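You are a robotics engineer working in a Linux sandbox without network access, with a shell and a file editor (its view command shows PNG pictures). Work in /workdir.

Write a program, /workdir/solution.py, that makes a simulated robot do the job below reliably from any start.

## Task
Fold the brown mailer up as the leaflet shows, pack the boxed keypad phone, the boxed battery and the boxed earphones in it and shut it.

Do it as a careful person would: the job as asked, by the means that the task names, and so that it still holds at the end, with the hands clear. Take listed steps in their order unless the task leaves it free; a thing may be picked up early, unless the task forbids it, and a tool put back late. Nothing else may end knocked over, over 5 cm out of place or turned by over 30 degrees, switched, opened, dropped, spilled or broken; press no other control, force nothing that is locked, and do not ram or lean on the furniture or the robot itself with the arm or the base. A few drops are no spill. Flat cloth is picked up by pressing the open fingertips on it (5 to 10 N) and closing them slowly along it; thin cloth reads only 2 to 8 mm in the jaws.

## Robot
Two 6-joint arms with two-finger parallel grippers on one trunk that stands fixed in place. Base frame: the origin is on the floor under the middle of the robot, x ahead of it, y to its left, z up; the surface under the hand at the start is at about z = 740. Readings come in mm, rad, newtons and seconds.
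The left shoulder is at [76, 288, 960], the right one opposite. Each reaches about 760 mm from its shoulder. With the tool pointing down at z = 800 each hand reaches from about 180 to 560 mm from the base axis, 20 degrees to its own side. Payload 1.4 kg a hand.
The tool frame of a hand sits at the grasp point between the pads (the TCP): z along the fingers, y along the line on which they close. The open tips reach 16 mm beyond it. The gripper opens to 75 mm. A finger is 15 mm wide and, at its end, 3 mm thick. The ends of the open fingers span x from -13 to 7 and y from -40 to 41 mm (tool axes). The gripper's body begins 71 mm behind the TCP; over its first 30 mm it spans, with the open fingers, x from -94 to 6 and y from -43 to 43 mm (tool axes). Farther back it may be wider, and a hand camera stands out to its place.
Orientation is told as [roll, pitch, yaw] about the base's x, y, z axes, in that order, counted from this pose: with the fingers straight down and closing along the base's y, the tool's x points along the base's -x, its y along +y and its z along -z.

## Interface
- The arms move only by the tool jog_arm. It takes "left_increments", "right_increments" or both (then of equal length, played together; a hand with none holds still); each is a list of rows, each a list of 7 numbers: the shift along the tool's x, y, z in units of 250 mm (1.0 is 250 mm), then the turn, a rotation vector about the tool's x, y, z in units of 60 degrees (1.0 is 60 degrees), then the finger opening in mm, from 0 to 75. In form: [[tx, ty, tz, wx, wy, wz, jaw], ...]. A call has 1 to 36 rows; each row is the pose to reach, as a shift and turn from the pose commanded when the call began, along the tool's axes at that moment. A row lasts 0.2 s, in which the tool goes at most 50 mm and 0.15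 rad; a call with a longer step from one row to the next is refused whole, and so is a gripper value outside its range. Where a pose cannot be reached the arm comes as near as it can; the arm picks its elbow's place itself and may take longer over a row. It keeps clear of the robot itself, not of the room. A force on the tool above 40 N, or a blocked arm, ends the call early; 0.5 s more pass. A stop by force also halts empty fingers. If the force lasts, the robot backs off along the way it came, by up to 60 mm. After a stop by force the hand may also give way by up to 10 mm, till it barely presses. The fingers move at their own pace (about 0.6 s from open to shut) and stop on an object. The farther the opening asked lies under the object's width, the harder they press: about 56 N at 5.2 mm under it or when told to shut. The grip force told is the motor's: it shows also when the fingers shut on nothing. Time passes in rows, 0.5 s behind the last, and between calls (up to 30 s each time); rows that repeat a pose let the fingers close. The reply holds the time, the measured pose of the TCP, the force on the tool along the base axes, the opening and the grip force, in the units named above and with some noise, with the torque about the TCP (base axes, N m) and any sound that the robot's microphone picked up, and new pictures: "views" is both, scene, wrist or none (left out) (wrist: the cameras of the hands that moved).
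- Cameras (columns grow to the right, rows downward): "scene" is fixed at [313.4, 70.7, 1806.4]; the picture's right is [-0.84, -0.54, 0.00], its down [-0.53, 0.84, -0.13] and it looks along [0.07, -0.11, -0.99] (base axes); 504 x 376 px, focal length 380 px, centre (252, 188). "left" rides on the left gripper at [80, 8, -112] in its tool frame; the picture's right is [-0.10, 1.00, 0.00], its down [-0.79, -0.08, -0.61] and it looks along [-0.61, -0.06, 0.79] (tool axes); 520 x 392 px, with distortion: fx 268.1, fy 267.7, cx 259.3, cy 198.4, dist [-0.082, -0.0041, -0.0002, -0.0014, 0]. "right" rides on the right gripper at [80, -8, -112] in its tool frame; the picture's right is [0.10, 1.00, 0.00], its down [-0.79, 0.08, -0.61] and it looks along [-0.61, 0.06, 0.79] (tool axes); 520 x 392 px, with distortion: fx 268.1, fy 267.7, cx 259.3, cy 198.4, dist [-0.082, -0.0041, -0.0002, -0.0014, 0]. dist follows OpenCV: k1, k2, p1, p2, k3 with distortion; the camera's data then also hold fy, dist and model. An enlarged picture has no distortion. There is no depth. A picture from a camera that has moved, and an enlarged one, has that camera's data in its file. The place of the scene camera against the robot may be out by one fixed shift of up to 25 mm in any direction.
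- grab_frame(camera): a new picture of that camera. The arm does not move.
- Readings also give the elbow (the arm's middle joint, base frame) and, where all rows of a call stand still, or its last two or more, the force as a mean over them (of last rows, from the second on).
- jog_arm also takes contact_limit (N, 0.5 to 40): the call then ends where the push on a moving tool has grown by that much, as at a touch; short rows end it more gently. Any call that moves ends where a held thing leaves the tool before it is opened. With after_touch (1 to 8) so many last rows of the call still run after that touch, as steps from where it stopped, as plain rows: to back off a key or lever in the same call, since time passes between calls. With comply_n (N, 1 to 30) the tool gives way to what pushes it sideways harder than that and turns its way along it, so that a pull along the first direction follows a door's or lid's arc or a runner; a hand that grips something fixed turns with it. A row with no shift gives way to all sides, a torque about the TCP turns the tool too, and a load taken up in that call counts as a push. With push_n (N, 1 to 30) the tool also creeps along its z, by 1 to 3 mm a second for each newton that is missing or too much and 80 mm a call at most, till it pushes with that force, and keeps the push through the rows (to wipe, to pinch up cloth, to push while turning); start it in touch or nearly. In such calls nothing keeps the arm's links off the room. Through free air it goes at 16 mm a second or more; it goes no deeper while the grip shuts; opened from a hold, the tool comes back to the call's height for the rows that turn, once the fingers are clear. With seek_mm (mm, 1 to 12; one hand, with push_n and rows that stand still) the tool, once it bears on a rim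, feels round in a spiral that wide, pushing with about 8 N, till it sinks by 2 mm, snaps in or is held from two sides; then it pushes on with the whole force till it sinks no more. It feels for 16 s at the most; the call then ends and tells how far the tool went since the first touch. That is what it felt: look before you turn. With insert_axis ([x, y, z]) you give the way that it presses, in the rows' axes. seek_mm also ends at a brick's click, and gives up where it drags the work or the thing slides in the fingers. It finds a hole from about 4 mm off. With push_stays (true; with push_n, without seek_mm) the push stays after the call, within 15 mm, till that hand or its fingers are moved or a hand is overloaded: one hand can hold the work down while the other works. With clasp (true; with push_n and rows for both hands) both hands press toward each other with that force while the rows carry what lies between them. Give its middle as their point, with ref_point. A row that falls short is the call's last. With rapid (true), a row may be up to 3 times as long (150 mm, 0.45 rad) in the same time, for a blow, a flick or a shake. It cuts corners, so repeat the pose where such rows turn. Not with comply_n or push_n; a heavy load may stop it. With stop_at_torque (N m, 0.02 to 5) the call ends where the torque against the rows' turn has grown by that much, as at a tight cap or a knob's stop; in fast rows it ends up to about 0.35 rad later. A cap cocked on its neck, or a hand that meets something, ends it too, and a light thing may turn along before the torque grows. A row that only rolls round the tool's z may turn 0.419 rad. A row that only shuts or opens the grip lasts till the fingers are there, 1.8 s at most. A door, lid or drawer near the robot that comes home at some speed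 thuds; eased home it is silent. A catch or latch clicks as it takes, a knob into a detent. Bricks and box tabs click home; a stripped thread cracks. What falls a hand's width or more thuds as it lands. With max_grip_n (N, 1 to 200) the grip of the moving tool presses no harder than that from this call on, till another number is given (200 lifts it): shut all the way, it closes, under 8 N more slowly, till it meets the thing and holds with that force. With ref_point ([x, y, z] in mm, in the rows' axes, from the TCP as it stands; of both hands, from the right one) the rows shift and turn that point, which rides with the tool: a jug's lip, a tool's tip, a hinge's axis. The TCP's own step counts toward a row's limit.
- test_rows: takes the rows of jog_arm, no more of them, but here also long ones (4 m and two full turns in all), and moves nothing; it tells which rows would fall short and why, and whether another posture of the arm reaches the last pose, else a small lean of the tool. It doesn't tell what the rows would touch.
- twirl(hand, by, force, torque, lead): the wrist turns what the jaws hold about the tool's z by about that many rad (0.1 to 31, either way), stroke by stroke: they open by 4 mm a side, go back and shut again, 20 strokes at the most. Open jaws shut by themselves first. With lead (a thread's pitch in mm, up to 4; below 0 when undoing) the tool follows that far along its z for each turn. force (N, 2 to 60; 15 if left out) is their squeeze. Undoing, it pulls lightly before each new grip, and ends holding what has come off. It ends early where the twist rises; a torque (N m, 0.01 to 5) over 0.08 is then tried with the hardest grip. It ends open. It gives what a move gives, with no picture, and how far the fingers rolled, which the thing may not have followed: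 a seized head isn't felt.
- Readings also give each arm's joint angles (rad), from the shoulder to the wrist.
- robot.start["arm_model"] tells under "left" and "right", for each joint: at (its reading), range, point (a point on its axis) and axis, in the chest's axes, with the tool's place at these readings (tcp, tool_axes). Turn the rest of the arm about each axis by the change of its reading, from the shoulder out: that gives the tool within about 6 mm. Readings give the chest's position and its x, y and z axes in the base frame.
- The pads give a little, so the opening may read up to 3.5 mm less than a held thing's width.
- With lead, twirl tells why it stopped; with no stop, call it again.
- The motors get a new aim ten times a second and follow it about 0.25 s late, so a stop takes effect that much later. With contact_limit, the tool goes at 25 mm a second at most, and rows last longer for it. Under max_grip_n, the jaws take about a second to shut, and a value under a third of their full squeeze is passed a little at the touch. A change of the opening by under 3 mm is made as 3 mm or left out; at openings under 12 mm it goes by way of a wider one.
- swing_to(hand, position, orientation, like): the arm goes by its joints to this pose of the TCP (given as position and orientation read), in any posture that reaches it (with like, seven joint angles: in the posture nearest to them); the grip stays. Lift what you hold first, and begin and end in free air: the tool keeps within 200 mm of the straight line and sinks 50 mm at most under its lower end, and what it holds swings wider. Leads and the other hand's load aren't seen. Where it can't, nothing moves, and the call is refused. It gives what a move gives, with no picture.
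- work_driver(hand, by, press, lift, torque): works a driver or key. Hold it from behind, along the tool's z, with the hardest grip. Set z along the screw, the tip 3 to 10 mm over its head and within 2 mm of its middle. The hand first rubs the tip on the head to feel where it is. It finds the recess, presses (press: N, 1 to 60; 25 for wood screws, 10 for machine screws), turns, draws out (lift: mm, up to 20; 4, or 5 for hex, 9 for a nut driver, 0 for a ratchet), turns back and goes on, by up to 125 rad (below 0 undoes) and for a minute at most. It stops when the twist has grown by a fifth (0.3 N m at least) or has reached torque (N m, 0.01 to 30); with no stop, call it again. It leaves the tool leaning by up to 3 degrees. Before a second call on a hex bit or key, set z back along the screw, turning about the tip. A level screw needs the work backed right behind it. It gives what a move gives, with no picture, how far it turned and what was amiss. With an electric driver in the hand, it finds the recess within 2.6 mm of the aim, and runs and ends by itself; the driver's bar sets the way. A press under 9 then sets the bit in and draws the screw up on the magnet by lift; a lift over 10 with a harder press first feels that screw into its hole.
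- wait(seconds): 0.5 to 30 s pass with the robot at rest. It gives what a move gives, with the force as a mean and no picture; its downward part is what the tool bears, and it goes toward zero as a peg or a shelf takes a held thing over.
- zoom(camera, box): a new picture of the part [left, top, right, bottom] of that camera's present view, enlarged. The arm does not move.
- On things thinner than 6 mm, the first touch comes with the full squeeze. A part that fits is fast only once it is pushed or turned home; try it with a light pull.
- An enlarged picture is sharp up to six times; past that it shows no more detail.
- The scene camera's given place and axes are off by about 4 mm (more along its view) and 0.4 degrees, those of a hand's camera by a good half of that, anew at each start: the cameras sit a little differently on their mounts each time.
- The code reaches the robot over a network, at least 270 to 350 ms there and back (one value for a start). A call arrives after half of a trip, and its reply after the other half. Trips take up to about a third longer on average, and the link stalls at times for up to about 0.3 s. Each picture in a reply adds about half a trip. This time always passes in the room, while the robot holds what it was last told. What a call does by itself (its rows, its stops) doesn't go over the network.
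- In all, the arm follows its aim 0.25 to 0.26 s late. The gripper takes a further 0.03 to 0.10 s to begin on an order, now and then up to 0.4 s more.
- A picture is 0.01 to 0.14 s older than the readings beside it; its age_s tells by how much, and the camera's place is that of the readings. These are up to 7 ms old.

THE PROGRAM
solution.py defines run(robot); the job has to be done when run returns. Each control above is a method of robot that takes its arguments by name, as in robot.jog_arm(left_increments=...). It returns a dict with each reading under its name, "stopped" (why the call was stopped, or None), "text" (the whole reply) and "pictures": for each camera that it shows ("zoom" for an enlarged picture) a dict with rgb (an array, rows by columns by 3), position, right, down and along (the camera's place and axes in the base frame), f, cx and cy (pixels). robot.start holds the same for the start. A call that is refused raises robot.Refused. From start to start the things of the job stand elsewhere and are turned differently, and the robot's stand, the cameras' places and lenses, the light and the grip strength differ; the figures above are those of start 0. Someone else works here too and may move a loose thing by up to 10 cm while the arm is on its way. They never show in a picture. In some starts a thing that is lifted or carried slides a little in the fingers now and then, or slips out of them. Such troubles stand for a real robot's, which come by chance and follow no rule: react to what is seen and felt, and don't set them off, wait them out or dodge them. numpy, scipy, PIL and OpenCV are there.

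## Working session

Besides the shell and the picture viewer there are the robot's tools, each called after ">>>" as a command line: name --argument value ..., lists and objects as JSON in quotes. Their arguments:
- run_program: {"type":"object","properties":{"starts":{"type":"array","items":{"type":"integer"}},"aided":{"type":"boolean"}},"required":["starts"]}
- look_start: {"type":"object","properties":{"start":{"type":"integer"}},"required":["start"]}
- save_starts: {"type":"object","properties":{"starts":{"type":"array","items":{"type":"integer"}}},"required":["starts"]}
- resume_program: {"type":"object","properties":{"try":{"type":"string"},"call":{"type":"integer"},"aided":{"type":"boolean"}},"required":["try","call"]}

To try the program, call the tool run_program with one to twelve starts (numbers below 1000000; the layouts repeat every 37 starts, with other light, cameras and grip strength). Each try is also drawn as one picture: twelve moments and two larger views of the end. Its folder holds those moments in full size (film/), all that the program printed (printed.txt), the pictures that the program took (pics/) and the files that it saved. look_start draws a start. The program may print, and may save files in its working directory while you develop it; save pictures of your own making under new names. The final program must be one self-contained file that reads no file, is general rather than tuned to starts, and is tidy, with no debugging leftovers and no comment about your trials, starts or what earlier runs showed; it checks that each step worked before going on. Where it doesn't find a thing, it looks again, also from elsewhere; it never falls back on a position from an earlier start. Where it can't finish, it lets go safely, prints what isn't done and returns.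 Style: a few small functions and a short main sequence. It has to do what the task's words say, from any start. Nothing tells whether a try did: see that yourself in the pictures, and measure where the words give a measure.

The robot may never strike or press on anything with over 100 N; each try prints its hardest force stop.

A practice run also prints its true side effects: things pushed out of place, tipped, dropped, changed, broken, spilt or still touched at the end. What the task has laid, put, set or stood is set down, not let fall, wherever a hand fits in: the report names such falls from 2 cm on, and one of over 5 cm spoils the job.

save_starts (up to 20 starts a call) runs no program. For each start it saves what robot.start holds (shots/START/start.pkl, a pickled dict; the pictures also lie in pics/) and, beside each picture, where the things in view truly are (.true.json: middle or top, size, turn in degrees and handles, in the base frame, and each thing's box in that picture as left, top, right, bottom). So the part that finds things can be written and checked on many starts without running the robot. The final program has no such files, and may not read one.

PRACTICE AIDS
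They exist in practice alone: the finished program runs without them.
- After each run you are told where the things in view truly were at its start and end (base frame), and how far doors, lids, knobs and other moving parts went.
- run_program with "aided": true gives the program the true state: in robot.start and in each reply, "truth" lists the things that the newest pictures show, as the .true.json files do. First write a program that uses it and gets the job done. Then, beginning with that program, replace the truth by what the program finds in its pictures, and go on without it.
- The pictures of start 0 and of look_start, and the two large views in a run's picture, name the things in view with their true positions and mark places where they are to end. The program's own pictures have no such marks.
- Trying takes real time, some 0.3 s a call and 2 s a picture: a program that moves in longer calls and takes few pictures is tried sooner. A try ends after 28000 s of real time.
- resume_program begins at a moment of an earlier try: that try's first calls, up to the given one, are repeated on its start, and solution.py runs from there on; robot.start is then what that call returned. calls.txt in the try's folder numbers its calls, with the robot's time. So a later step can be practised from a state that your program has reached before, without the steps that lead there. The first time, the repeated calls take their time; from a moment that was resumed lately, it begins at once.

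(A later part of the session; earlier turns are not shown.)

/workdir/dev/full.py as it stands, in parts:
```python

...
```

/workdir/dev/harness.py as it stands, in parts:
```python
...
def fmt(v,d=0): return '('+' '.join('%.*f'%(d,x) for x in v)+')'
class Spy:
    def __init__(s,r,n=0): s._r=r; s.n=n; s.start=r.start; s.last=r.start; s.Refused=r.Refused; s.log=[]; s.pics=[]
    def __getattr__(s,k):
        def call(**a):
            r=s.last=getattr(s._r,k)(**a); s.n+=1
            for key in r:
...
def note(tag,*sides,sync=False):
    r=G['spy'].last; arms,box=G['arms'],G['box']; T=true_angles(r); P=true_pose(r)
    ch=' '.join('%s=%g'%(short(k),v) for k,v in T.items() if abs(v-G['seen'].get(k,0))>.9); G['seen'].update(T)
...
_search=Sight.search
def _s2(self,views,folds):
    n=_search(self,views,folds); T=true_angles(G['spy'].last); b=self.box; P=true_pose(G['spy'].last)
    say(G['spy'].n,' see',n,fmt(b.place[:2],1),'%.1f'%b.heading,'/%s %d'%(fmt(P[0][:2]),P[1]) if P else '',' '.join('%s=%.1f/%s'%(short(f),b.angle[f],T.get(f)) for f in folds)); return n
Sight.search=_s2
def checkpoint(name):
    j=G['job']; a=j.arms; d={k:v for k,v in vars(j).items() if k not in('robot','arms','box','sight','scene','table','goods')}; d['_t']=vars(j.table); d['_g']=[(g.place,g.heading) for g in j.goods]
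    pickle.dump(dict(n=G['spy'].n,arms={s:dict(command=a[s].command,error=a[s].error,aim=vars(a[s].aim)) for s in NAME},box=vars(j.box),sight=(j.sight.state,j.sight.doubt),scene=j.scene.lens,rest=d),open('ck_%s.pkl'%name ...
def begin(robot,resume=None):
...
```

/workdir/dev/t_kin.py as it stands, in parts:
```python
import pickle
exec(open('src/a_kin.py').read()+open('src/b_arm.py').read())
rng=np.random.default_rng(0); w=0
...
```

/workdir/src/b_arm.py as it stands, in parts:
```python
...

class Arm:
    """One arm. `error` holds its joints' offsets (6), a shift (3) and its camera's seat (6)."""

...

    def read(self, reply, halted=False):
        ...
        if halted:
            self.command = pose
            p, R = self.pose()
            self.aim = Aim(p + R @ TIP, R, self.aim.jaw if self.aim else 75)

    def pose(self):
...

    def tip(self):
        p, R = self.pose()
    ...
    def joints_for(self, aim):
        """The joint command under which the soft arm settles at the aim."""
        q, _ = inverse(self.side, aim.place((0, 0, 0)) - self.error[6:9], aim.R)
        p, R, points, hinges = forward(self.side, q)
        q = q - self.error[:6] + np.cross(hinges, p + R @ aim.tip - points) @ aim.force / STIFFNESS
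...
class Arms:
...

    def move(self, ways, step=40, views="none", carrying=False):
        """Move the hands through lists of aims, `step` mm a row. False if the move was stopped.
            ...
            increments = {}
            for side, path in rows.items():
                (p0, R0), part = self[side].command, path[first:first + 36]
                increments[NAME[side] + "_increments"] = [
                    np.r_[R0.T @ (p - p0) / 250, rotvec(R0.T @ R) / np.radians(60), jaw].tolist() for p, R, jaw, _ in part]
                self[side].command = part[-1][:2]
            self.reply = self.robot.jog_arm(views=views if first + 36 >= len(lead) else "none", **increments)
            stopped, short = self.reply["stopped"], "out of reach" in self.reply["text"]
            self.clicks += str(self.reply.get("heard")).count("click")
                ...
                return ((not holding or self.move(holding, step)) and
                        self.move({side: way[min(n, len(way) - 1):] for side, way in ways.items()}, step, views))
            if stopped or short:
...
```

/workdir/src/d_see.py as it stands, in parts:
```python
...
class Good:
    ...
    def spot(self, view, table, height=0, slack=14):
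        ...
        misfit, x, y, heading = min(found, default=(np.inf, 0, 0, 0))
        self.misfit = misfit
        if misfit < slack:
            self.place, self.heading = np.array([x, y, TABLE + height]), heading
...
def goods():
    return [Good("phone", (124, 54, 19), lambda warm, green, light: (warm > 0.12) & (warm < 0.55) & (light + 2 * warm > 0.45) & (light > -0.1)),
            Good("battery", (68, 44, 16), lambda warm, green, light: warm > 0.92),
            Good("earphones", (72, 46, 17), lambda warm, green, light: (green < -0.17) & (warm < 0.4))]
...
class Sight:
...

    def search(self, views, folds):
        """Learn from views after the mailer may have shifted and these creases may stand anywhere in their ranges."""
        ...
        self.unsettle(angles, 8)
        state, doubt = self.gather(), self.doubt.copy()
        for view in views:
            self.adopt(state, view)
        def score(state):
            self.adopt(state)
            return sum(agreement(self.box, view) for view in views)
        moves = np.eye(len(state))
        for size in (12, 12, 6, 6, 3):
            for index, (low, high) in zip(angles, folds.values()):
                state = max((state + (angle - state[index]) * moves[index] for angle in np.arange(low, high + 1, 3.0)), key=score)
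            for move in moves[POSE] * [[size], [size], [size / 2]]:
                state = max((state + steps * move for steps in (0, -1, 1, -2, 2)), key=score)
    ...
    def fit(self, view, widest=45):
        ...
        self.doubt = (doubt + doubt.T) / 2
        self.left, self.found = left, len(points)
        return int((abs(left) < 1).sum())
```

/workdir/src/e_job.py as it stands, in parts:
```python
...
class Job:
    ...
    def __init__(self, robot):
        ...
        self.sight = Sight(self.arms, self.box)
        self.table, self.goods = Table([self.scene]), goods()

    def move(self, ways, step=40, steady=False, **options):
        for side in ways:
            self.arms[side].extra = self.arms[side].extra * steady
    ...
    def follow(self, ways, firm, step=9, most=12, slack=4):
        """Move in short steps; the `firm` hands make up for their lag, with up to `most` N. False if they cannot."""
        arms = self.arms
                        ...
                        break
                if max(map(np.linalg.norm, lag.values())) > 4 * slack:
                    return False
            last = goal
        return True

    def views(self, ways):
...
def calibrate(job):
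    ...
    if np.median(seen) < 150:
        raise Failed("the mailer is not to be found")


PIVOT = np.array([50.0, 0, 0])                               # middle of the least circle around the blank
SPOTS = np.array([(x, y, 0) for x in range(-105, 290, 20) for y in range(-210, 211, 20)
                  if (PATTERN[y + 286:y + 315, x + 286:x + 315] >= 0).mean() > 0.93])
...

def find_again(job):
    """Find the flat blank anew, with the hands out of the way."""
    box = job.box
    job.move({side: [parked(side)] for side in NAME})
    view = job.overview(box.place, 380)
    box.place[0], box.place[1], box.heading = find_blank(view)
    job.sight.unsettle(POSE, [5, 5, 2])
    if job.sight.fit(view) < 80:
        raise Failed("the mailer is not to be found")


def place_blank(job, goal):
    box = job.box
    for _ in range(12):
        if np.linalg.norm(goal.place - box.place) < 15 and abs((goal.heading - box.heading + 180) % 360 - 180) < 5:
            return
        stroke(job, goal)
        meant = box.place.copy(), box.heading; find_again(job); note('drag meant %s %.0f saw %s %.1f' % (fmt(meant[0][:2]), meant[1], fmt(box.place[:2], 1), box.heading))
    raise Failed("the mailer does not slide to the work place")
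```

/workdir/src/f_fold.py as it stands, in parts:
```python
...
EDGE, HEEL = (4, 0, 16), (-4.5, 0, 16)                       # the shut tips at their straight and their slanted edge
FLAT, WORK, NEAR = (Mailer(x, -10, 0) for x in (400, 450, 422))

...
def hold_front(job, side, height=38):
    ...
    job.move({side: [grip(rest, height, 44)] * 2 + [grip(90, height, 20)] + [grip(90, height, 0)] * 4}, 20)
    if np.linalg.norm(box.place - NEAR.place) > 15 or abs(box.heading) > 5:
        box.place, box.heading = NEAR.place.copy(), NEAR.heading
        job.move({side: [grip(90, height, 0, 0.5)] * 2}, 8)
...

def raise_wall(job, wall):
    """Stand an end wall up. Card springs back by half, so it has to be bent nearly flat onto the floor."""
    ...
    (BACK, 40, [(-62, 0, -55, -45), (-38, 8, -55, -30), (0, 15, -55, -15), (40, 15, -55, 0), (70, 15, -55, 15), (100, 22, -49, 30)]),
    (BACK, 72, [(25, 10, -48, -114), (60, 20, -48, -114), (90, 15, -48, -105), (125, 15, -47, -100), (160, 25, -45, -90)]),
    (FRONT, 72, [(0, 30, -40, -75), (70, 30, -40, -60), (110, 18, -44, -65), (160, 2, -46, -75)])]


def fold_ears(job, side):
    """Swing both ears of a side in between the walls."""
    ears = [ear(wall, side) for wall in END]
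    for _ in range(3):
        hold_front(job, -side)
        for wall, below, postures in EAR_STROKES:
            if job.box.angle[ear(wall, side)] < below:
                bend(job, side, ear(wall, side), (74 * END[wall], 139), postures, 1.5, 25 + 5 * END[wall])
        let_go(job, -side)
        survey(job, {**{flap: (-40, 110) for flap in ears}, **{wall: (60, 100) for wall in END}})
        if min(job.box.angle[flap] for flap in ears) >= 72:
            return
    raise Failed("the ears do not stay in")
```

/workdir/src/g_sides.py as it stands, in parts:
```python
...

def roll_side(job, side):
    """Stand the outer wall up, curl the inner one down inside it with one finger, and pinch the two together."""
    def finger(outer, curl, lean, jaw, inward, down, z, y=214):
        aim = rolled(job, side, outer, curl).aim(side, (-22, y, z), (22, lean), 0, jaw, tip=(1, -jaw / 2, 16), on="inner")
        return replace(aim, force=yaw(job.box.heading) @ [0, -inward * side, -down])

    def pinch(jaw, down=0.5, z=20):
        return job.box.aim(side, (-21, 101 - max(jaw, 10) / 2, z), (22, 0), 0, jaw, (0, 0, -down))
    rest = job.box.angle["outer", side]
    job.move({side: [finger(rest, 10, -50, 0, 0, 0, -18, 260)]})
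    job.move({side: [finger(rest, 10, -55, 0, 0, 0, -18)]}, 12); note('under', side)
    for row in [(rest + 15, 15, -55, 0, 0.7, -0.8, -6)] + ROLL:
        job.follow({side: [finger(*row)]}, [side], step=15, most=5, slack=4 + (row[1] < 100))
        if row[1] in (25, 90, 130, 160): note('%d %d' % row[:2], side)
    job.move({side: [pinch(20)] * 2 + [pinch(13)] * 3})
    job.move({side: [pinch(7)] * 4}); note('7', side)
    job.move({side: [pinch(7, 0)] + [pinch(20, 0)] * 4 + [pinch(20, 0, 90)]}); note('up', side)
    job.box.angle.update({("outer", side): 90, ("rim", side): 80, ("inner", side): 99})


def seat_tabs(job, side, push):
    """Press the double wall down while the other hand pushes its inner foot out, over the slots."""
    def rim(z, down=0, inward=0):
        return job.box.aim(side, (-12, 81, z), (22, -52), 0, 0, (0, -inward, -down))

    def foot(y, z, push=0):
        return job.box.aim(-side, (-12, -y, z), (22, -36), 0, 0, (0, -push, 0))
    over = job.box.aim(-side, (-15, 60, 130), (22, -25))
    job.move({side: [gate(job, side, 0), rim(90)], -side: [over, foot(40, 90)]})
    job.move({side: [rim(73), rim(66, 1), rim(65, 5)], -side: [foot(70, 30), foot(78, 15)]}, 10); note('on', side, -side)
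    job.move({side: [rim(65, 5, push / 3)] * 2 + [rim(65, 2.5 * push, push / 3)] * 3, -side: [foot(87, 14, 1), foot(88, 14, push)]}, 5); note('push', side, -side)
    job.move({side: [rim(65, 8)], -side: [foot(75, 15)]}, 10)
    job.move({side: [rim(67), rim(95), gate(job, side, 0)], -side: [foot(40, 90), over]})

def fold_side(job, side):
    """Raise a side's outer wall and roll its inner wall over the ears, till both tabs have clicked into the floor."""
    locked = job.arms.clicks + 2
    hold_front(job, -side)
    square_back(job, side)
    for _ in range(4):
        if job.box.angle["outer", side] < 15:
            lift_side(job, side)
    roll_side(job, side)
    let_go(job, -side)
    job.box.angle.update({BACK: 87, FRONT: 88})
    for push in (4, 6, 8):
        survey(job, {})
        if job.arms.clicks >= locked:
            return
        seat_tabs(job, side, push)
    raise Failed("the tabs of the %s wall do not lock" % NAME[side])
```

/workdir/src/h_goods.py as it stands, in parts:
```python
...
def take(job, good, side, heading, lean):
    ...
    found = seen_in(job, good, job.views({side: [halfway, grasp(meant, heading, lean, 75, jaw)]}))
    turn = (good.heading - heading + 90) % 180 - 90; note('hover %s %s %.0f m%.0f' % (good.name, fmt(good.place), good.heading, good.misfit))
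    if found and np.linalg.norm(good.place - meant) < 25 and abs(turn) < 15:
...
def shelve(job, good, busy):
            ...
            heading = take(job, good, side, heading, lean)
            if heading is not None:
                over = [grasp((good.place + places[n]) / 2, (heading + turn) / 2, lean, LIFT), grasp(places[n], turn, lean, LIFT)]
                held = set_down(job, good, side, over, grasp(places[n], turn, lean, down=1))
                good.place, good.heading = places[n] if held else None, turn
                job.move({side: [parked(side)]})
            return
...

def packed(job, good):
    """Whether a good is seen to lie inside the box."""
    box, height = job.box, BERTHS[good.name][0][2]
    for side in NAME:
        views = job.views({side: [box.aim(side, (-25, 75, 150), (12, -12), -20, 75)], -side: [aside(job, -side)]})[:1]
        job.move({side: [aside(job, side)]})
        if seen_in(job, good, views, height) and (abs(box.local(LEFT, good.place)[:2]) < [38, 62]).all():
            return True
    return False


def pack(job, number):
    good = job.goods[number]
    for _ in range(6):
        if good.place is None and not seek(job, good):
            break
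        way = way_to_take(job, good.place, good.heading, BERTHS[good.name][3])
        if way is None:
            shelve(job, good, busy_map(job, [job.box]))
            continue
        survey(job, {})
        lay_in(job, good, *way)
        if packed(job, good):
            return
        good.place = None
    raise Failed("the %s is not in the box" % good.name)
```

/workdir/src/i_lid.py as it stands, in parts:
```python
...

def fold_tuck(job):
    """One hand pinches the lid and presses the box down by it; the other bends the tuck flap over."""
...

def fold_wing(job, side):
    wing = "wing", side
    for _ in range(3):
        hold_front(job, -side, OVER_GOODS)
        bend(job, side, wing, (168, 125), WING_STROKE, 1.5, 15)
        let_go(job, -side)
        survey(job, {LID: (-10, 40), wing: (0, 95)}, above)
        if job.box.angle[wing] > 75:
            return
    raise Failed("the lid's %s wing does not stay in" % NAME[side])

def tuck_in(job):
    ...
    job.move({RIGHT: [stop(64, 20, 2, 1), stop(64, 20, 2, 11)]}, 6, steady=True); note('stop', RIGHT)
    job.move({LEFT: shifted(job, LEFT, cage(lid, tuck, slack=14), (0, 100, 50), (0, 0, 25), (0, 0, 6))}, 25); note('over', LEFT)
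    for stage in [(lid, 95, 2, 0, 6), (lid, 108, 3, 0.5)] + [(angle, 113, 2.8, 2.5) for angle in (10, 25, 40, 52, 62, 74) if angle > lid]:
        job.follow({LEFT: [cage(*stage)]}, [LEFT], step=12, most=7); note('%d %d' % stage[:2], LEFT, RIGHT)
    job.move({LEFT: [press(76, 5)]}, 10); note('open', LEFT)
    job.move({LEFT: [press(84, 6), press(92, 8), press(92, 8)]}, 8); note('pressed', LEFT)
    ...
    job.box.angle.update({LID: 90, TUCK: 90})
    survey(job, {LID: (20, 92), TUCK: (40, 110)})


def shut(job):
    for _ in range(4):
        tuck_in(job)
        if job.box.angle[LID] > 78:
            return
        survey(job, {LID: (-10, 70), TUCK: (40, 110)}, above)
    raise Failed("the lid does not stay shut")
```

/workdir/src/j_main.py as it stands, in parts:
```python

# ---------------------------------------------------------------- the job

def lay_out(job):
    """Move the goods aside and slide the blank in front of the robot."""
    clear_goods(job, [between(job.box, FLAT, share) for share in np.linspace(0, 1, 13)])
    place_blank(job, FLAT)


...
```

```bash
cd /workdir; df -h . | tail -1; free -g | head -2; cp -r src dev/src_063; python - <<'E'
import re
def sub(f,a,b,n=1):
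    s=open(f).read(); assert s.count(a)>=1,(f,a); open(f,'w').write(s.replace(a,b) if n==0 else s.replace(a,b,n))
B='src/b_arm.py'
sub(B,'''class Arm:
''','''def within_reach(side, aim):
    """The aim, its fingers tipped away from the shoulder as far as the arm needs to reach it."""
    axis = unit(np.cross(aim.R[:, 2], aim.point - [60, 300 * side, 960]))
    for tilt in np.radians(range(0, 25, 2)):
        tipped = replace(aim, R=rot(tilt * axis) @ aim.R)
        if inverse(side, tipped.place((0, 0, 0)), tipped.R)[1] > 0.07:
            return tipped
    return aim


class Arm:
''')
sub(B,'''        q, _ = inverse(self.side, aim.place((0, 0, 0)) - self.error[6:9], aim.R)
''','''        aim = within_reach(self.side, replace(aim, point=aim.point - self.error[6:9]))
        q, _ = inverse(self.side, aim.place((0, 0, 0)), aim.R)
''')
sub(B,'''def move(self, ways, step=40, views="none", carrying=False):''','''def move(self, ways, step=40, views="none", carrying=False, **options):''')
sub(B,'''else "none", **increments)''','''else "none", **increments, **options)''')
sub(B,'''for side, way in ways.items()}, step, views))''','''for side, way in ways.items()}, step, views, **options))''')
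D='src/d_see.py'
sub(D,'''lambda warm, green, light: warm > 0.92)''','''lambda warm, green, light: warm + 0.35 * np.minimum(light + 0.3, 0) > 0.92)''')
sub(D,'''    def search(self, views, folds):''','''    def search(self, views, folds, strides=(12, 12, 6, 6, 3)):''')
sub(D,'''        state, doubt = self.gather(), self.doubt.copy()
''','''        state, expected, doubt = self.gather(), self.gather()[angles], self.doubt.copy()
''')
sub(D,'''            return sum(agreement(self.box, view) for view in views)
''','''            return sum(agreement(self.box, view) for view in views) - 3 * abs(state[angles] - expected).sum()
''')
sub(D,'''        for size in (12, 12, 6, 6, 3):''','''        for size in strides:''')
sub(D,'''[[size], [size], [size / 2]]''','''[[size], [size], [min(size / 2, 8)]]''')
E
cat > dev/q3.py <<'E'
# score curves of the ear survey
import pickle,sys,numpy as np,cv2,glob
exec(''.join(open(f).read() for f in sorted(glob.glob('/workdir/src/*.py'))))
np.set_printoptions(linewidth=220,precision=0,suppress=True)
for run,n,ck,folds in (('063_start12',249,'s5',[('back ear',1),('front ear',1)]),('063_start12',322,'s6',[('back ear',-1),('front ear',-1)]),('063_start0',307,'s6',[('back ear',-1),('front ear',-1)]),('063_start0',362,'s6',[('outer',1)]),('063_start12',376,'s7',[('outer',1)])):
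    r=[r for r in pickle.load(open('/workdir/runs/%s/pics.pkl'%run,'rb')) if r['n']==n][0]
    d=pickle.load(open('/workdir/runs/%s/ck_%s.pkl'%(run,ck),'rb'))
    class Rb: start=r
    arms=Arms(Rb); box=Mailer(0,0,0); vars(box).update(d['box']); S=Sight(arms,box); S.state,S.doubt=d['sight']
    if folds[0][0]=='outer': box.angle.update({('outer',1):90,('rim',1):80,('inner',1):99,('back',0):87})
    V=[View(r['pictures'][NAME[s]],arms[s]) for s in NAME]
    for v in V: S.adopt(S.gather(),v)
    for f in folds:
        A=np.arange(-20,111,10); sc=np.array([sum(agreement(box.folded({f:a}),v) for v in V) for a in A]); print(run,n,f,sc-sc.max())
E
python dev/q3.py
```

```text
/dev/vda        252G  2.6G   79G   4% /
               total        used        free      shared  buff/cache   available
Mem:               3           0           3           0           0           3
063_start12 249 ('back ear', 1) [-2286. -2029. -1681. -1261.  -836.  -448.   -93.   -25.   -16.     0.    -2.   -39.  -113.  -194.]
063_start12 249 ('front ear', 1) [-530. -382. -118. -109.  -97.  -71.  -40.  -18.   -4.    0.   -1.   -8.  -38.  -54.]
063_start12 322 ('back ear', -1) [-1814. -1600. -1322.  -961.  -659.  -375.  -148.   -70.   -57.   -43.    -6.     0.   -55.  -140.]
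063_start12 322 ('front ear', -1) [-727. -439. -144.  -90. -105.  -99.  -76.  -62.  -54.  -37.  -18.   -8.    0.  -18.]
063_start0 307 ('back ear', -1) [-2439. -2185. -1828. -1402.  -985.  -602.  -256.   -55.   -49.   -26.     0.   -14.   -85.  -175.]
063_start0 307 ('front ear', -1) [-749. -445. -118.  -83.  -96.  -92.  -72.  -58.  -41.  -20.   -6.    0.  -10.  -21.]
063_start0 362 ('outer', 1) [-5232. -4933. -4410. -3708. -2784. -1779.  -748.  -181.     0.   -35.  -260.  -601.  -879. -1009.]
063_start12 376 ('outer', 1) [-7714. -7344. -6688. -5754. -4545. -3050. -1379.  -414.  -452.  -331.  -109.     0.  -234.  -376.]
```

```bash
cd /workdir; python - <<'E'
import re
def sub(f,a,b,n=1):
    s=open(f).read(); assert s.count(a)>=1,(f,a); open(f,'w').write(s.replace(a,b) if n==0 else s.replace(a,b,n))
def fn(f,name,new):
    s=open(f).read(); m=re.search(r'^def %s\(.*?(?=^\S|\Z)'%name,s,re.S|re.M); assert m,name
    tail='\n\n\n' if m.end()<len(s) else '\n'
    open(f,'w').write(s[:m.start()]+(new.strip('\n')+tail if new else '')+s[m.end():])
D='src/d_see.py'
sub(D,'- 3 * abs(state[angles] - expected).sum()','- 3 * np.minimum(abs(state[angles] - expected), 20).sum()')
sub(D,'''        self.left, self.found = left, len(points)
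''','')
sub(D,'''        self.misfit = misfit
''','')
J='src/e_job.py'
sub(J,'''up to `most` N. False if they cannot."""''','''up to `most` N, and stop where they cannot."""''')
sub(J,'''                if max(map(np.linalg.norm, lag.values())) > 4 * slack:
                    return False
            last = goal
        return True
''','''                behind = max(map(np.linalg.norm, lag.values()))
                if behind > 32:
                    raise Failed("a finger is caught")
                if behind > 4 * slack:
                    return
            last = goal
''')
fn(J,'find_again','''
def find_again(job):
    """Find the mailer anew, with the hands out of the way."""
    box = job.box
    job.move({side: [parked(side)] for side in NAME})
    view = job.overview(box.place, 380)
    if max(box.angle.values()) < 8:
        box.place[0], box.place[1], box.heading = find_blank(view)
        job.sight.unsettle(POSE, [5, 5, 2])
        seen = job.sight.fit(view)
    else:
        seen = job.sight.search([view], {}, (40, 40, 20, 12, 6, 3))
    note('found %d %s %.1f' % (seen, fmt(box.place[:2], 1), box.heading))
    if seen < 60:
        raise Failed("the mailer is not to be found")


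def astray(box, goal):
    return np.linalg.norm(goal.place - box.place) > 15 or abs((goal.heading - box.heading + 180) % 360 - 180) > 5
''')
fn(J,'place_blank','''
def place_blank(job, goal):
    for _ in range(12):
        if not astray(job.box, goal):
            return
        stroke(job, goal)
        find_again(job)
    raise Failed("the mailer does not slide to the work place")
''')
F='src/f_fold.py'
sub(F,'''FLAT, WORK, NEAR = (Mailer(x, -10, 0) for x in (400, 450, 422))''','''FLAT, WORK, NEAR = Mailer(400, -10, 2), Mailer(450, -10, 0), Mailer(422, -10, 0)''')
sub(F,'''    if np.linalg.norm(box.place - NEAR.place) > 15 or abs(box.heading) > 5:
''','''    if job.arms[side].width < 0.8:
        raise Failed("the fingers have missed the front wall")
    if astray(box, NEAR):
''')
fn(F,'centre','')
fn(F,'raise_wall','''
def raise_wall(job, wall, goal):
    """Stand an end wall up. Card springs back by half, so it has to be bent nearly flat onto the floor."""
    box = job.box
    survey(job, {wall: (0, 105)})
    if box.angle[wall] < 80 and astray(box, goal):
        return drag(job, [between(box, goal, share) for share in np.linspace(0, 1.2, 5)], {side: (-25, 190 * side, 0) for side in NAME})
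    job.move({RIGHT: [gate(job, RIGHT)]})
    for _ in range(5):
        if box.angle[wall] > 80:
            return True
        if box.angle[wall] < 18:
            loosen_ear(job, wall)
            pry(job, wall)
        else:
            (push_back if wall == BACK else push_front)(job)
''')
sub(F,'''    (BACK, 72, [''','''    (BACK, 62, [''')
sub(F,'''    (FRONT, 72, [''','''    (FRONT, 62, [''')
fn(F,'fold_ears','''
def fold_ears(job, side):
    """Swing both ears of a side in between the walls."""
    ears = [ear(wall, side) for wall in END]
    survey(job, {**{flap: (-50, 100) for flap in ears}, **{wall: (60, 100) for wall in END}})
    if min(job.box.angle[flap] for flap in ears) >= 62:
        return True
    hold_front(job, -side)
    for wall, below, postures in EAR_STROKES:
        if job.box.angle[ear(wall, side)] < below:
            bend(job, side, ear(wall, side), (74 * END[wall], 139), postures, 1.5, 25 + 5 * END[wall])
    let_go(job, -side)
''')
G='src/g_sides.py'
fn(G,'roll_side','''
def roll_side(job, side):
    """Stand the outer wall up and curl the inner one down inside it with one finger."""
    def finger(outer, curl, lean, jaw, inward, down, z, y=214):
        aim = rolled(job, side, outer, curl).aim(side, (-22, y, z), (22, lean), 0, jaw, tip=(1, -jaw / 2, 16), on="inner")
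        return replace(aim, force=yaw(job.box.heading) @ [0, -inward * side, -down])
    rest, curl = job.box.angle["outer", side], job.box.angle["rim", side] + job.box.angle["inner", side]
    if curl < 40:
        job.move({side: [finger(rest, 10, -50, 0, 0, 0, -18, 260)]})
        job.move({side: [finger(rest, 10, -55, 0, 0, 0, -18)]}, 12); note('under', side)
        rows = [(rest + 15, 15, -55, 0, 0.7, -0.8, -6)] + ROLL
    else:
        curl = min(curl, 115)
        behind = finger(rest, curl, -35, 75, 0, 0, -10)
        job.move({side: shifted(job, side, behind, (0, 35, 50), (0, 0, 0))}, 20); note('again', side)
        rows = [(72, curl, -25, 58, 1.2, 1, -1.5), (90, curl, -10, 55, 0.5, 2, -1.5)] + [row for row in ROLL if row[1] > curl + 5]
    for row in rows:
        job.follow({side: [finger(*row)]}, [side], step=15, most=5, slack=4 + (row[1] < 100))
        if row[1] in (25, 90, 130, 160) or curl > 40: note('%d %d' % row[:2], side)


def pinch_side(job, side):
    """Pinch the two walls lightly and slide down them, which draws the inner one's tabs into the floor."""
    def pinch(jaw, down=0.5, z=24):
        return job.box.aim(side, (-21, 101 - max(jaw, 10) / 2, z), (22, 0), 0, jaw, (0, 0, -down))
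    job.move({side: [pinch(20)] * 2 + [pinch(14)] * 3}); note('14', side)
    job.move({side: [pinch(0, 2)] * 7}, max_grip_n=8); note('shut', side)
    job.move({side: [pinch(0, 18)] * 3}); note('slid', side)
    job.move({side: [pinch(0, 2, job.box.local(side, job.arms[side].tip())[2])] * 2}); note('eased', side)
    job.move({side: [replace(job.arms[side].aim, jaw=20)] * 4 + [pinch(20, 0, 90)]}, max_grip_n=200); note('up', side)
    job.box.angle.update({("outer", side): 90, ("rim", side): 80, ("inner", side): 99, BACK: 87, FRONT: 88})
''')
fn(G,'fold_side','''
def fold_side(job, side):
    """Raise a side's outer wall and roll its inner wall over the ears, till both tabs have clicked into the floor."""
    outer, rim, inner = (("outer", side), ("rim", side), ("inner", side))
    angle = job.box.angle
    survey(job, {outer: (0, 92)})
    if angle[outer] > 76:
        for push in (5, 7):
            seat_tabs(job, side, push)
            if job.arms.clicks >= 2:
                return True
        return False
    if angle[outer] > 10:
        survey(job, {outer: (10, 75), rim: (0, 60), inner: (0, 70)})
    job.arms.clicks = 0
    hold_front(job, -side)
    square_back(job, side)
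    for _ in range(4):
        if angle[outer] < 15:
            lift_side(job, side)
    roll_side(job, side)
    pinch_side(job, side)
    let_go(job, -side)
''')
H='src/h_goods.py'
sub(H,"note('hover %s %s %.0f m%.0f' % (good.name, fmt(good.place), good.heading, good.misfit))","note('hover %s %s %.0f %s' % (good.name, fmt(good.place), good.heading, found))")
fn(H,'packed','''
def packed(job, good):
    """Whether a good is seen to lie inside the box."""
    box, top = job.box, BERTHS[good.name][0][2] + good.size[2]
    inside = np.array([(x, y, top) for x in range(-54, 55, 2) for y in range(-88, 89, 2)]) @ yaw(box.heading).T + box.place
    for side in NAME:
        view = job.views({side: [box.aim(side, (-25, 75, 150), (12, -12), -20, 75)], -side: [aside(job, -side)]})[0]
        job.move({side: [aside(job, side)]})
        job.sight.adopt(job.sight.gather(), view)
        share = 4 * np.nansum(view.sample(np.float32(good.coloured(*view.tints())), inside)) / np.prod(good.size[:2]); note('share %.2f' % share)
        if share > 0.28:
            return True
    return False
''')
fn(H,'pack','''
def pack(job, number):
    good = job.goods[number]
    if good.place is None:
        survey(job, {})
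        if packed(job, good):
            return True
        if not seek(job, good):
            raise Failed("the %s is not to be found" % good.name)
    way = way_to_take(job, good.place, good.heading, BERTHS[good.name][3])
    if way is None:
        return shelve(job, good, busy_map(job, [job.box]))
    survey(job, {})
    lay_in(job, good, *way)
''')
sub(H,'''    if heading is not None:
        beside = over(250 * side, 90)
        turning = grasp((good.place + beside.point) / 2 * [1, 1, 0] + TABLE * UP, (heading + box.heading + turn * side) / 2, lean, 70)
''','''    if heading is not None:
        beside = over(250 * side, 90)
        turning = grasp((good.place + beside.point) / 2 * [1, 1, 0] + TABLE * UP, (heading + box.heading + turn * side) / 2, lean, 70)
        good.place = None
''')
I='src/i_lid.py'
fn(I,'fold_tuck','''
def fetch(job):
    """Draw the packed box back to the near work place."""
    hold_front(job, RIGHT, OVER_GOODS)
    let_go(job, RIGHT)


def fold_tuck(job):
    """One hand pinches the lid and presses the box down by it; the other bends the tuck flap over."""
    def grip(jaw, out=0, down=0):
        aim = job.box.aim(RIGHT, (190 + out, 70 + out, 1.5), (0, -45), 90, jaw, on="lid", roll=90 - job.box.angle[BACK] - job.box.angle[LID])
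        return replace(aim, force=-down * UP)
    survey(job, {LID: (-25, 40), TUCK: (0, 100)}, above)
    if job.box.angle[TUCK] > 60:
        return True
    if astray(job.box, NEAR):
        return fetch(job)
    turning = job.box.aim(RIGHT, (20, 200, 200), (10, -40), 45, 50)
    job.move({RIGHT: [turning, grip(50, 65)]})
    job.move({RIGHT: [grip(50)] * 2 + [grip(0)] * 5 + [grip(0, 0, 9)]}, 20); note('grip', RIGHT)
    if job.arms[RIGHT].width < 0.8:
        raise Failed("the fingers have missed the lid")
    bend(job, LEFT, TUCK, (278, 5), TUCK_STROKE, 3); note('bent', RIGHT)
    job.move({RIGHT: [grip(0)] * 2 + [grip(40)] * 4 + [grip(40, 65), turning]}, 25)
''')
fn(I,'fold_wing','''
def fold_wing(job, side):
    wing = "wing", side
    survey(job, {LID: (-10, 40), wing: (0, 100)}, above)
    if job.box.angle[wing] > 75:
        return True
    hold_front(job, -side, OVER_GOODS)
    bend(job, side, wing, (168, 125), WING_STROKE, 1.5, 15)
    let_go(job, -side)
''')
sub(I,'''    job.move({LEFT: shifted(job, LEFT, cage(lid, tuck, slack=14), (0, 100, 50), (0, 0, 25), (0, 0, 6))}, 25); note('over', LEFT)
    for stage in [(lid, 95, 2, 0, 6), (lid, 108, 3, 0.5)] + [(angle, 113, 2.8, 2.5) for angle in (10, 25, 40, 52, 62, 74) if angle > lid]:
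        job.follow({LEFT: [cage(*stage)]}, [LEFT], step=12, most=7); note('%d %d' % stage[:2], LEFT, RIGHT)
''','''    if lid < 64:
        job.move({LEFT: shifted(job, LEFT, cage(lid, tuck, slack=14), (0, 100, 50), (0, 0, 25), (0, 0, 6))}, 25); note('over', LEFT)
        for stage in [(lid, 95, 2, 0, 6), (lid, 108, 3, 0.5)] + [(angle, 113, 2.8, 2.5) for angle in (10, 25, 40, 52, 62, 74) if angle > lid]:
            job.follow({LEFT: [cage(*stage)]}, [LEFT], step=12, most=7); note('%d %d' % stage[:2], LEFT, RIGHT)
    else:
        job.move({LEFT: shifted(job, LEFT, press(lid, 0), (0, 100, 60), (0, 0, 25))}, 25)
''')
sub(I,'''    survey(job, {LID: (20, 92), TUCK: (40, 110)})
''','')
fn(I,'shut','''
def shut(job):
    survey(job, {LID: (-10, 92), TUCK: (40, 110)}, above)
    if job.box.angle[LID] < 25 and astray(job.box, NEAR):
        return fetch(job)
    if job.box.angle[LID] < 80:
        tuck_in(job)
    survey(job, {LID: (10, 92), TUCK: (40, 110)})
    return job.box.angle[LID] > 80
''')
open('src/j_main.py','w').write('''

# ---------------------------------------------------------------- the job

def lay_out(job):
    """Move the goods aside and slide the blank in front of the robot."""
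    clear_goods(job, [between(job.box, FLAT, share) for share in np.linspace(0, 1, 13)])
    place_blank(job, FLAT)
    return True


def withdraw(job):
    """Wherever the hands are, open them, draw them out along their fingers and park them."""
    for side in NAME:
        arm = job.arms[side]
        arm.read(job.arms.reply, True)
        opened = replace(arm.aim, jaw=min(arm.width + 25, 75) if arm.width > 0.8 else 0)
        out = replace(opened, point=opened.point + 130 * unit([0, -opened.R[1, 2], 0.2 - opened.R[2, 2]]))
        wide = replace(out, point=np.array([min(out.point[0], 400), 250 * side, TABLE + 170]))
        job.arms.move({side: [opened] * 4}, max_grip_n=200)
        for aim in (out, wide, parked(side)):
            job.arms.move({side: [aim]}, 25)


def achieve(job, step, *details):
    """Take a step, again and again, till it finds its work done. After trouble, back off and find the mailer anew."""
    troubled = False
    for _ in range(8):
        try:
            if troubled:
                withdraw(job)
                find_again(job)
                troubled = False
            if step(job, *details):
                return True
        except (Failed, job.robot.Refused, ValueError) as trouble:
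            print("Trouble:", trouble); note('TROUBLE %s' % trouble, LEFT, RIGHT)
            troubled = True
    return False


STEPS = [
    ("finding the mailer", calibrate),
    ("laying it out", lay_out),
    ("raising the back wall", raise_wall, BACK, FLAT),
    ("raising the front wall", raise_wall, FRONT, WORK),
    ("folding the left ears", fold_ears, LEFT),
    ("folding the right ears", fold_ears, RIGHT),
    ("folding the left wall", fold_side, LEFT),
    ("folding the right wall", fold_side, RIGHT),
    ("packing the phone", pack, 0),
    ("packing the battery", pack, 1),
    ("packing the earphones", pack, 2),
    ("folding the tuck flap", fold_tuck),
    ("folding the left wing", fold_wing, LEFT),
    ("folding the right wing", fold_wing, RIGHT),
    ("shutting the lid", shut)]


def run(robot):
    job = Job(robot)
    for number, (_, *step) in enumerate(STEPS):
        if not achieve(job, *step):
            withdraw(job)
            print("Not done:", ", ".join(name for name, *_ in STEPS[number:]))
            return
    print("The mailer is packed and shut.")
''')
sub(J,'''        raise Failed("the mailer is not to be found")


PIVOT''','''        raise Failed("the mailer is not to be found")
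    return True


PIVOT''')
E
sed -n '/^def calibrate/,/^PIVOT/p' src/e_job.py; cat dev/x21.py; cat dev/x20.py
```

```text
def calibrate(job):
    """Learn the arms' errors by viewing the flat blank in many postures."""
    seen = job.sight.fit(job.scene)
    for side in NAME:
        seen += job.sight.fit(View(job.robot.start["pictures"][NAME[side]], job.arms[side]))
    job.look({side: [parked(side, 200)] for side in NAME})
    job.sight.fit(job.overview(job.box.place, 300))
    around = Mailer(400, 0, 0)
    seen = [job.look({side: [around.aim(side, *lookout)] for side in NAME}) for lookout in LOOKOUTS]
    if np.median(seen) < 150:
        raise Failed("the mailer is not to be found")
    return True


PIVOT = np.array([50.0, 0, 0])                               # middle of the least circle around the blank
def main(job):
    fold_tuck(job); checkpoint('creased')
    for side in NAME: fold_wing(job,side)
    checkpoint('wings')
    tuck_in(job)
    job.overview(job.box.place,200)
def PRE(job):
    job.box.angle.update({BACK:88,FRONT:89,LID:-2,**{ear(w,s):89 for w in END for s in NAME},**{(n,s):a for n,a in (('outer',90),('rim',81),('inner',98)) for s in NAME}}); job.arms.state=dict(job.box.angle); job.move({s:[aside(job,s)] for s in NAME})
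RESUME=('054_start30','packed')
def main(job):
    tuck_in(job)
    job.overview(job.box.place,200)
def PRE(job):
    job.box.angle.update({BACK:88,FRONT:89,LID:0,TUCK:75,**{ear(w,s):89 for w in END for s in NAME},**{(n,s):a for n,a in (('outer',90),('rim',81),('inner',98),('wing',86)) for s in NAME}}); job.arms.state=dict(job.box.angle); job.move({s:[above(job,s)] for s in NAME})
RESUME=('060_start30','wings')
```

```bash
cd /workdir; cat > dev/ed.py <<'E'
import re
def sub(f,a,b,n=1):
    f='/workdir/src/%s.py'%f if '/' not in f else f
    s=open(f).read(); assert s.count(a)>=1,(f,a); open(f,'w').write(s.replace(a,b) if n==0 else s.replace(a,b,n))
def fn(f,name,new):
    f='/workdir/src/%s.py'%f if '/' not in f else f
    s=open(f).read(); m=re.search(r'^def %s\(.*?(?=^\S|\Z)'%name,s,re.S|re.M); assert m,name
    tail='\n\n\n' if m.end()<len(s) else '\n'
    open(f,'w').write(s[:m.start()]+(new.strip('\n')+tail if new else '')+s[m.end():])
A,B,C,D,J,F,G,H,I,M='a_kin b_arm c_box d_see e_job f_fold g_sides h_goods i_lid j_main'.split()
E
cd dev; python - <<'E'
from ed import *
sub(B,'''            self.command = pose
            p, R = self.pose()
            self.aim = Aim(p + R @ TIP, R, self.aim.jaw if self.aim else 75)
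''','''            self.command, self.aim = pose, self.here()
''')
sub(B,'''    def tip(self):''','''    def here(self):
        p, R = self.pose()
        return Aim(p + R @ TIP, R, self.aim.jaw if self.aim else 75)

    def tip(self):''')
sub(B,'''                (p0, R0), part = self[side].command, path[first:first + 36]
                increments[NAME[side] + "_increments"] = [
                    np.r_[R0.T @ (p - p0) / 250, rotvec(R0.T @ R) / np.radians(60), jaw].tolist() for p, R, jaw, _ in part]
                self[side].command = part[-1][:2]
''','''                p0, R0 = self[side].command
                increments[NAME[side] + "_increments"] = [np.r_[R0.T @ (p - p0) / 250, rotvec(R0.T @ R) / np.radians(60), jaw].tolist()
                                                          for p, R, jaw, _ in path[first:first + 36]]
''')
sub(B,'''            stopped, short =''','''            for side, path in rows.items():
                self[side].command = path[:first + 36][-1][:2]
            stopped, short =''')
sub(J,'''        self.table, self.goods = Table([self.scene]), goods()
''','''        self.table, self.goods = Table([self.scene]), goods()
        for view in [self.scene] + [View(robot.start["pictures"][NAME[side]], self.arms[side]) for side in NAME]:
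            self.sight.fit(view)
''')
fn(J,'calibrate','''
def calibrate(job):
    """Learn the arms' errors by viewing the flat blank in many postures."""
    job.look({side: [parked(side, 200)] for side in NAME})
    job.sight.fit(job.overview(job.box.place, 300))
    around = Mailer(400, 0, 0)
    seen = [job.look({side: [around.aim(side, *lookout)] for side in NAME}) for lookout in LOOKOUTS]; note('seen %s' % seen)
    if np.median(seen) < 150:
        job.sight = Sight(job.arms, job.box)
        raise Failed("the mailer is not where it was")
    return True
''')
sub(F,'''    for _ in range(5):
        if box.angle[wall] > 80:
            return True
        if box.angle[wall] < 18:
            loosen_ear(job, wall)
            pry(job, wall)
        else:
            (push_back if wall == BACK else push_front)(job)
''','''    for _ in range(5):
        if box.angle[wall] < 18:
            loosen_ear(job, wall)
            pry(job, wall)
        elif box.angle[wall] < 82:
            (push_back if wall == BACK else push_front)(job)
    return box.angle[wall] > 76
''')
sub(G,'''    for _ in range(4):
        if angle[outer] < 15:
            lift_side(job, side)
''','''    for _ in range(4):
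        if angle[outer] < 15:
            lift_side(job, side)
    if angle[outer] < 15:
        raise Failed("the side flap does not come off the table")
''')
sub(M,'''        arm.read(job.arms.reply, True)
        opened = replace(arm.aim, jaw=min(arm.width + 25, 75) if arm.width > 0.8 else 0)
''','''        opened = replace(arm.here(), jaw=min(arm.width + 25, 75) if arm.width > 0.8 else 0)
''')
sub(M,'''{side: [opened] * 4}''','''{side: [arm.here()] * 2 + [opened] * 4}''')
sub(M,'''except (Failed, job.robot.Refused, ValueError) as trouble:
            print("Trouble:", trouble); note('TROUBLE %s' % trouble, LEFT, RIGHT)''','''except Exception as trouble:
            print("Trouble:", trouble); note('TROUBLE %s' % why(trouble), LEFT, RIGHT)''')
sub('/workdir/dev/harness.py','class Spy:','''import time, traceback
T0=time.time()
def why(e): return str(e)+' @'+' '.join('%s:%d'%(f.name,f.lineno) for f in traceback.extract_tb(e.__traceback__)[1:]) 
class Spy:''')
sub('/workdir/dev/harness.py','''            r=s.last=getattr''','''            if time.time()-T0>globals().get('LIMIT',5000): raise SystemExit
            r=s.last=getattr''')
sub('/workdir/dev/harness.py',"def checkpoint(name):","""def checkpoint(name):
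    say('   real %.0f'%(time.time()-T0))""")
sub('/workdir/dev/harness.py',"    r=G['spy'].last; arms,box","    if 'box' not in G: return\n    r=G['spy'].last; arms,box")
sub('/workdir/dev/harness.py',"; print(name+':%d'%G['spy'].n,end=' ')","")
open('/workdir/dev/full.py','w').write('''
def main(job):
    for n,(name,*step) in enumerate(STEPS):
        if FIRST<=n<=LAST:
            say('##',n,name)
            if not achieve(job,*step):
                withdraw(job); raise Failed(name)
            checkpoint('s%d'%n)
    print('DONE')
FIRST,LAST=0,99
RESUME=None
''')
E
cd ..; cat > dev/x23.py <<'E'
def main(job):
    b=job.box
    def at(g): b.place=g.place+np.r_[OFF[:2],0]; b.heading=g.heading+OFF[2]
    at(FLAT); job.move({s:[aside(job,s)] for s in NAME}); job.move({RIGHT:[gate(job,RIGHT)]})
    b.angle[ear(BACK,1)]=12; pry(job,BACK); b.angle[BACK]=26; push_back(job); b.angle[BACK]=55; push_back(job); b.angle[BACK]=85
    at(WORK); job.move({s:[aside(job,s)] for s in NAME}); job.move({RIGHT:[gate(job,RIGHT)]}); b.angle[ear(FRONT,1)]=12; pry(job,FRONT); b.angle[FRONT]=36; push_front(job); b.angle[FRONT]=90
    at(NEAR)
    for s in NAME:
        b.angle.update({ear(BACK,s):-14,ear(FRONT,s):-36}); hold_front(job,-s); b.angle[BACK]=80
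        for wall, below, postures in EAR_STROKES: bend(job, s, ear(wall, s), (74 * END[wall], 139), postures, 1.5, 25 + 5 * END[wall])
        let_go(job,-s); job.move({s:[aside(job,s)] for s in NAME})
    for s in NAME:
        hold_front(job,-s); b.angle[BACK]=80; square_back(job,s); lift_side(job,s); b.angle.update({('outer',s):24,('rim',s):5}); roll_side(job,s); pinch_side(job,s); let_go(job,-s); job.move({s:[aside(job,s)] for s in NAME}); seat_tabs(job,s,5); job.move({s:[aside(job,s)] for s in NAME})
    b.angle[TUCK]=0; job.measure=lambda w,f:job.move(w); fold_tuck(job); b.angle[TUCK]=76
    for s in NAME: fold_wing(job,s); b.angle['wing',s]=86
    job.move({s:[above(job,s)] for s in NAME}); tuck_in(job)
import os
OFF=eval(os.environ.get('OFF','0,0,0'))
E
for o in 0,0,0 10,0,-7; do echo OFF $o; OFF=$o ./dry x23 2>&1 | grep -oE '^[a-z_]+:[0-9]+|[lr] m-?0\.[01][0-9]\[[^]]*\]|Error.*' | tr '\n' ' ' | sed 's/[a-z_]*:[0-9]* \([a-z_]*:[0-9]* \)*\([a-z_]*:[0-9]* [lr] m\)/\n\2/g'; echo; done
```

```text
OFF 0,0,0

pry:133 l m0.16[0:q4+0] 
push_front:187 l m0.15[0:q3+0] 
bend:221 l m0.17[0:q6+0] 
bend:221 l m0.16[1:q3+0] bend:222 l m0.17[0:q3+0] 
bend:221 r m0.09[0:q6+0] 
bend:221 r m0.14[1:q3+0] bend:222 r m0.15[0:q3+0] bend:223 bend:224 let_go:79 hold_front:66 hold_front:72 square_back:30 square_back:31 roll_side:59 pinch_side:67 pinch_side:68 pinch_side:69 pinch_side:70 pinch_side:71 let_go:79 seat_tabs:83 seat_tabs:84 seat_tabs:85 seat_tabs:86 seat_tabs:87 hold_front:66 hold_front:72 square_back:30 square_back:31 roll_side:59 pinch_side:67 pinch_side:68 pinch_side:69 pinch_side:70 pinch_side:71 let_go:79 seat_tabs:83 seat_tabs:84 seat_tabs:85 seat_tabs:86 seat_tabs:87 fold_tuck:28 bend:221 bend:222 bend:223 fold_tuck:32 hold_front:66 hold_front:72 bend:222 let_go:79 hold_front:66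 hold_front:72 bend:222 let_go:79 tuck_in:63 tuck_in:64 tuck_in:73 
OFF 10,0,-7

push_back:163 l m-0.16[0:far+0] push_back:164 l m0.01[0:far+0] push_back:166 l m0.09[0:far+1] 
push_back:164 l m-0.10[0:far+0] push_back:166 l m0.09[0:far+0] 
measure:23 l m-0.02[0:q4+0] 
bend:221 l m0.17[0:q6+0] 
bend:221 l m0.16[1:q3+0] bend:222 l m0.17[0:q3+0] 
bend:221 r m0.09[0:q6+0] 
bend:221 r m0.14[1:q3+0] bend:222 r m0.15[0:q3+0] bend:223 bend:224 let_go:79 hold_front:66 hold_front:72 square_back:30 square_back:31 roll_side:59 pinch_side:67 pinch_side:68 pinch_side:69 pinch_side:70 pinch_side:71 let_go:79 seat_tabs:83 seat_tabs:84 seat_tabs:85 seat_tabs:86 seat_tabs:87 hold_front:66 hold_front:72 square_back:30 square_back:31 roll_side:59 pinch_side:67 pinch_side:68 pinch_side:69 pinch_side:70 pinch_side:71 let_go:79 seat_tabs:83 seat_tabs:84 seat_tabs:85 seat_tabs:86 seat_tabs:87 fold_tuck:28 bend:221 bend:222 bend:223 fold_tuck:32 hold_front:66 hold_front:72 bend:222 let_go:79 hold_front:66 hold_front:72 bend:222 let_go:79 tuck_in:63 tuck_in:64 tuck_in:73 
```

```bash
cd /workdir; cat > dev/x24.py <<'E'
def main(job):
    b=job.box; job.arms.clicks=0
    b.angle.update({BACK:85,FRONT:89,**{ear(w,s):85 for w in END for s in NAME}})
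    job.measure=lambda w,f:job.move(w)
    b.angle.update({('outer',1):51,('rim',1):50,('inner',1):60}); job.arms.state=dict(b.angle); job.move({s:[aside(job,s)] for s in NAME})
    print(fold_side(job,1), len(job.arms.all)); print(fold_side(job,1))
E
./dry x24 at=422,-10,0 2>&1 | cut -c1-250; cat > dev/q4.py <<'E'
import pickle,sys,numpy as np,cv2,glob
exec(''.join(open(f).read() for f in sorted(glob.glob('/workdir/src/*.py'))))
for off in ((0,0),(0,-7),(10,-7),(15,-9)):
    b=Mailer(400+off[0],-10,off[1]); out=[]
    for rest in (26,55):
      for o,f in ((92,-15),(67,0),(0,2)):
        x,y,z,*lean,twist,push=read(BACK_PUSH,rest)
        a=b.folded({BACK:rest}).aim(LEFT,(x,y+o,z-f),lean,twist,0,(0,0,0),EDGE,'back'); t=within_reach(1,a)
        out.append('%.0f/%.2f'%(np.degrees(np.linalg.norm(rotvec(t.R@a.R.T))),inverse(1,t.place((0,0,0)),t.R)[1]))
    print(off,out)
for run,ns,ck in (('063_start12',(451,463),'s9'),('054_start30',(415,430,444),'packed')):
  for r in pickle.load(open('/workdir/runs/%s/pics.pkl'%run,'rb')):
    if r['n'] in ns:
        d=pickle.load(open('/workdir/runs/%s/ck_%s.pkl'%(run,ck),'rb'))
        class Rb: start=r
        arms=Arms(Rb); box=Mailer(0,0,0); vars(box).update(d['box']); S=Sight(arms,box); S.state,S.doubt=d['sight']
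        v=View(r['pictures']['left'],arms[1]); S.adopt(S.gather(),v); o=[]
        for good in goods():
            top=BERTHS[good.name][0][2] + good.size[2]
            inside = np.array([(x, y, top) for x in range(-54, 55, 2) for y in range(-88, 89, 2)]) @ yaw(box.heading).T + box.place
            o.append(4 * np.nansum(v.sample(np.float32(good.coloured(*v.tints())), inside)) / np.prod(good.size[:2]))
        print(run,r['n'],np.round(o,2))
E
python dev/q4.py
```

```text
None 59
False
hold_front:66 r.tip-fro=-9@3
hold_front:72 r.tip-fro=-9@0
square_back:30 l.tip-wL=-6@0
square_back:31 l.tip-wL=-6@0
roll_side:59 gap16[9,15]@3
pinch_side:67 l.tip-iL=-12@2
pinch_side:68 l.tip-feL=-13@0 l.tip-oL=-13@0 l.fing-rL=-44@0 l.fing-iL=-14@0
pinch_side:69 l.tip-feL=-13@0 l.tip-oL=-13@0 l.fing-rL=-44@0 l.fing-iL=-14@0
pinch_side:70 l.tip-feL=-13@0 l.tip-oL=-13@0 l.fing-rL=-44@0 l.fing-iL=-14@0
pinch_side:71 l.tip-iL=-11@0
let_go:79 r.tip-fro=-10@0
seat_tabs:83 r.body-lid=3@1 r.body-tuc=6@1
seat_tabs:84 gap19[13,14]@2 r.body-lid=3@1 r.tip-iL=-9@1
seat_tabs:85 gap12[14,14]@1 r.body-lid=3@0 r.tip-iL=-18@1
seat_tabs:86 gap17[13,14]@0 r.body-lid=3@0 r.tip-iL=-12@0
seat_tabs:87 gap19[13,14]@0 r.body-lid=3@0 r.body-tuc=6@1
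seat_tabs:83 r.body-lid=3@1 r.body-tuc=6@1
seat_tabs:84 gap19[13,14]@2 r.body-lid=3@1 r.tip-iL=-9@1
seat_tabs:85 l dq0.17 gap12[14,14]@1 r.body-lid=3@0 r.tip-iL=-18@1
seat_tabs:86 gap17[13,14]@0 r.body-lid=3@0 r.tip-iL=-12@0
seat_tabs:87 gap19[13,14]@0 r.body-lid=3@0 r.body-tuc=6@1
rows 203 aims 88
(0, 0) ['0/0.23', '0/0.25', '0/0.34', '0/0.21', '0/0.22', '0/0.27']
(0, -7) ['4/0.15', '4/0.21', '0/0.22', '6/0.23', '4/0.15', '0/0.23']
(10, -7) ['6/0.18', '6/0.22', '2/0.21', '6/0.14', '6/0.22', '0/0.11']
(15, -9) ['10/0.22', '8/0.09', '4/0.09', '10/0.25', '8/0.11', '4/0.21']
063_start12 451 [0.88 0.   0.  ]
063_start12 463 [0.51 0.84 0.  ]
054_start30 415 [0.93 0.   0.  ]
054_start30 430 [0.56 0.8  0.  ]
054_start30 444 [0.32 0.83 1.02]
```

```bash
cd /workdir; sed -i 's/def _s2(self,views,folds):/def _s2(self,views,folds,*a):/; s/n=_search(self,views,folds);/n=_search(self,views,folds,*a);/' dev/harness.py; ./mk full; sed -i 's/^def rss/S.Sight.search=S._search\ndef rss/' dev/q5.py; python dev/q5.py; python -m pyflakes solution.py 2>&1 | head
```

```text
(86, ['41532', '43752'])
(112, ['48352', '49864']) 2.1595259380000003 [323.92  28.91 740.  ] 23.05823628803749
197 [323.76  29.13 740.  ] 23.015364808036328 0.4350211530000001 (112, ['51280', '49864'])
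197 [323.72  29.19 740.  ] 23.01295758048763
197 [323.72  29.22 740.  ] 23.01136062794258
197 [323.68  29.24 740.  ] 23.010380812665
python3.13: No module named pyflakes
```

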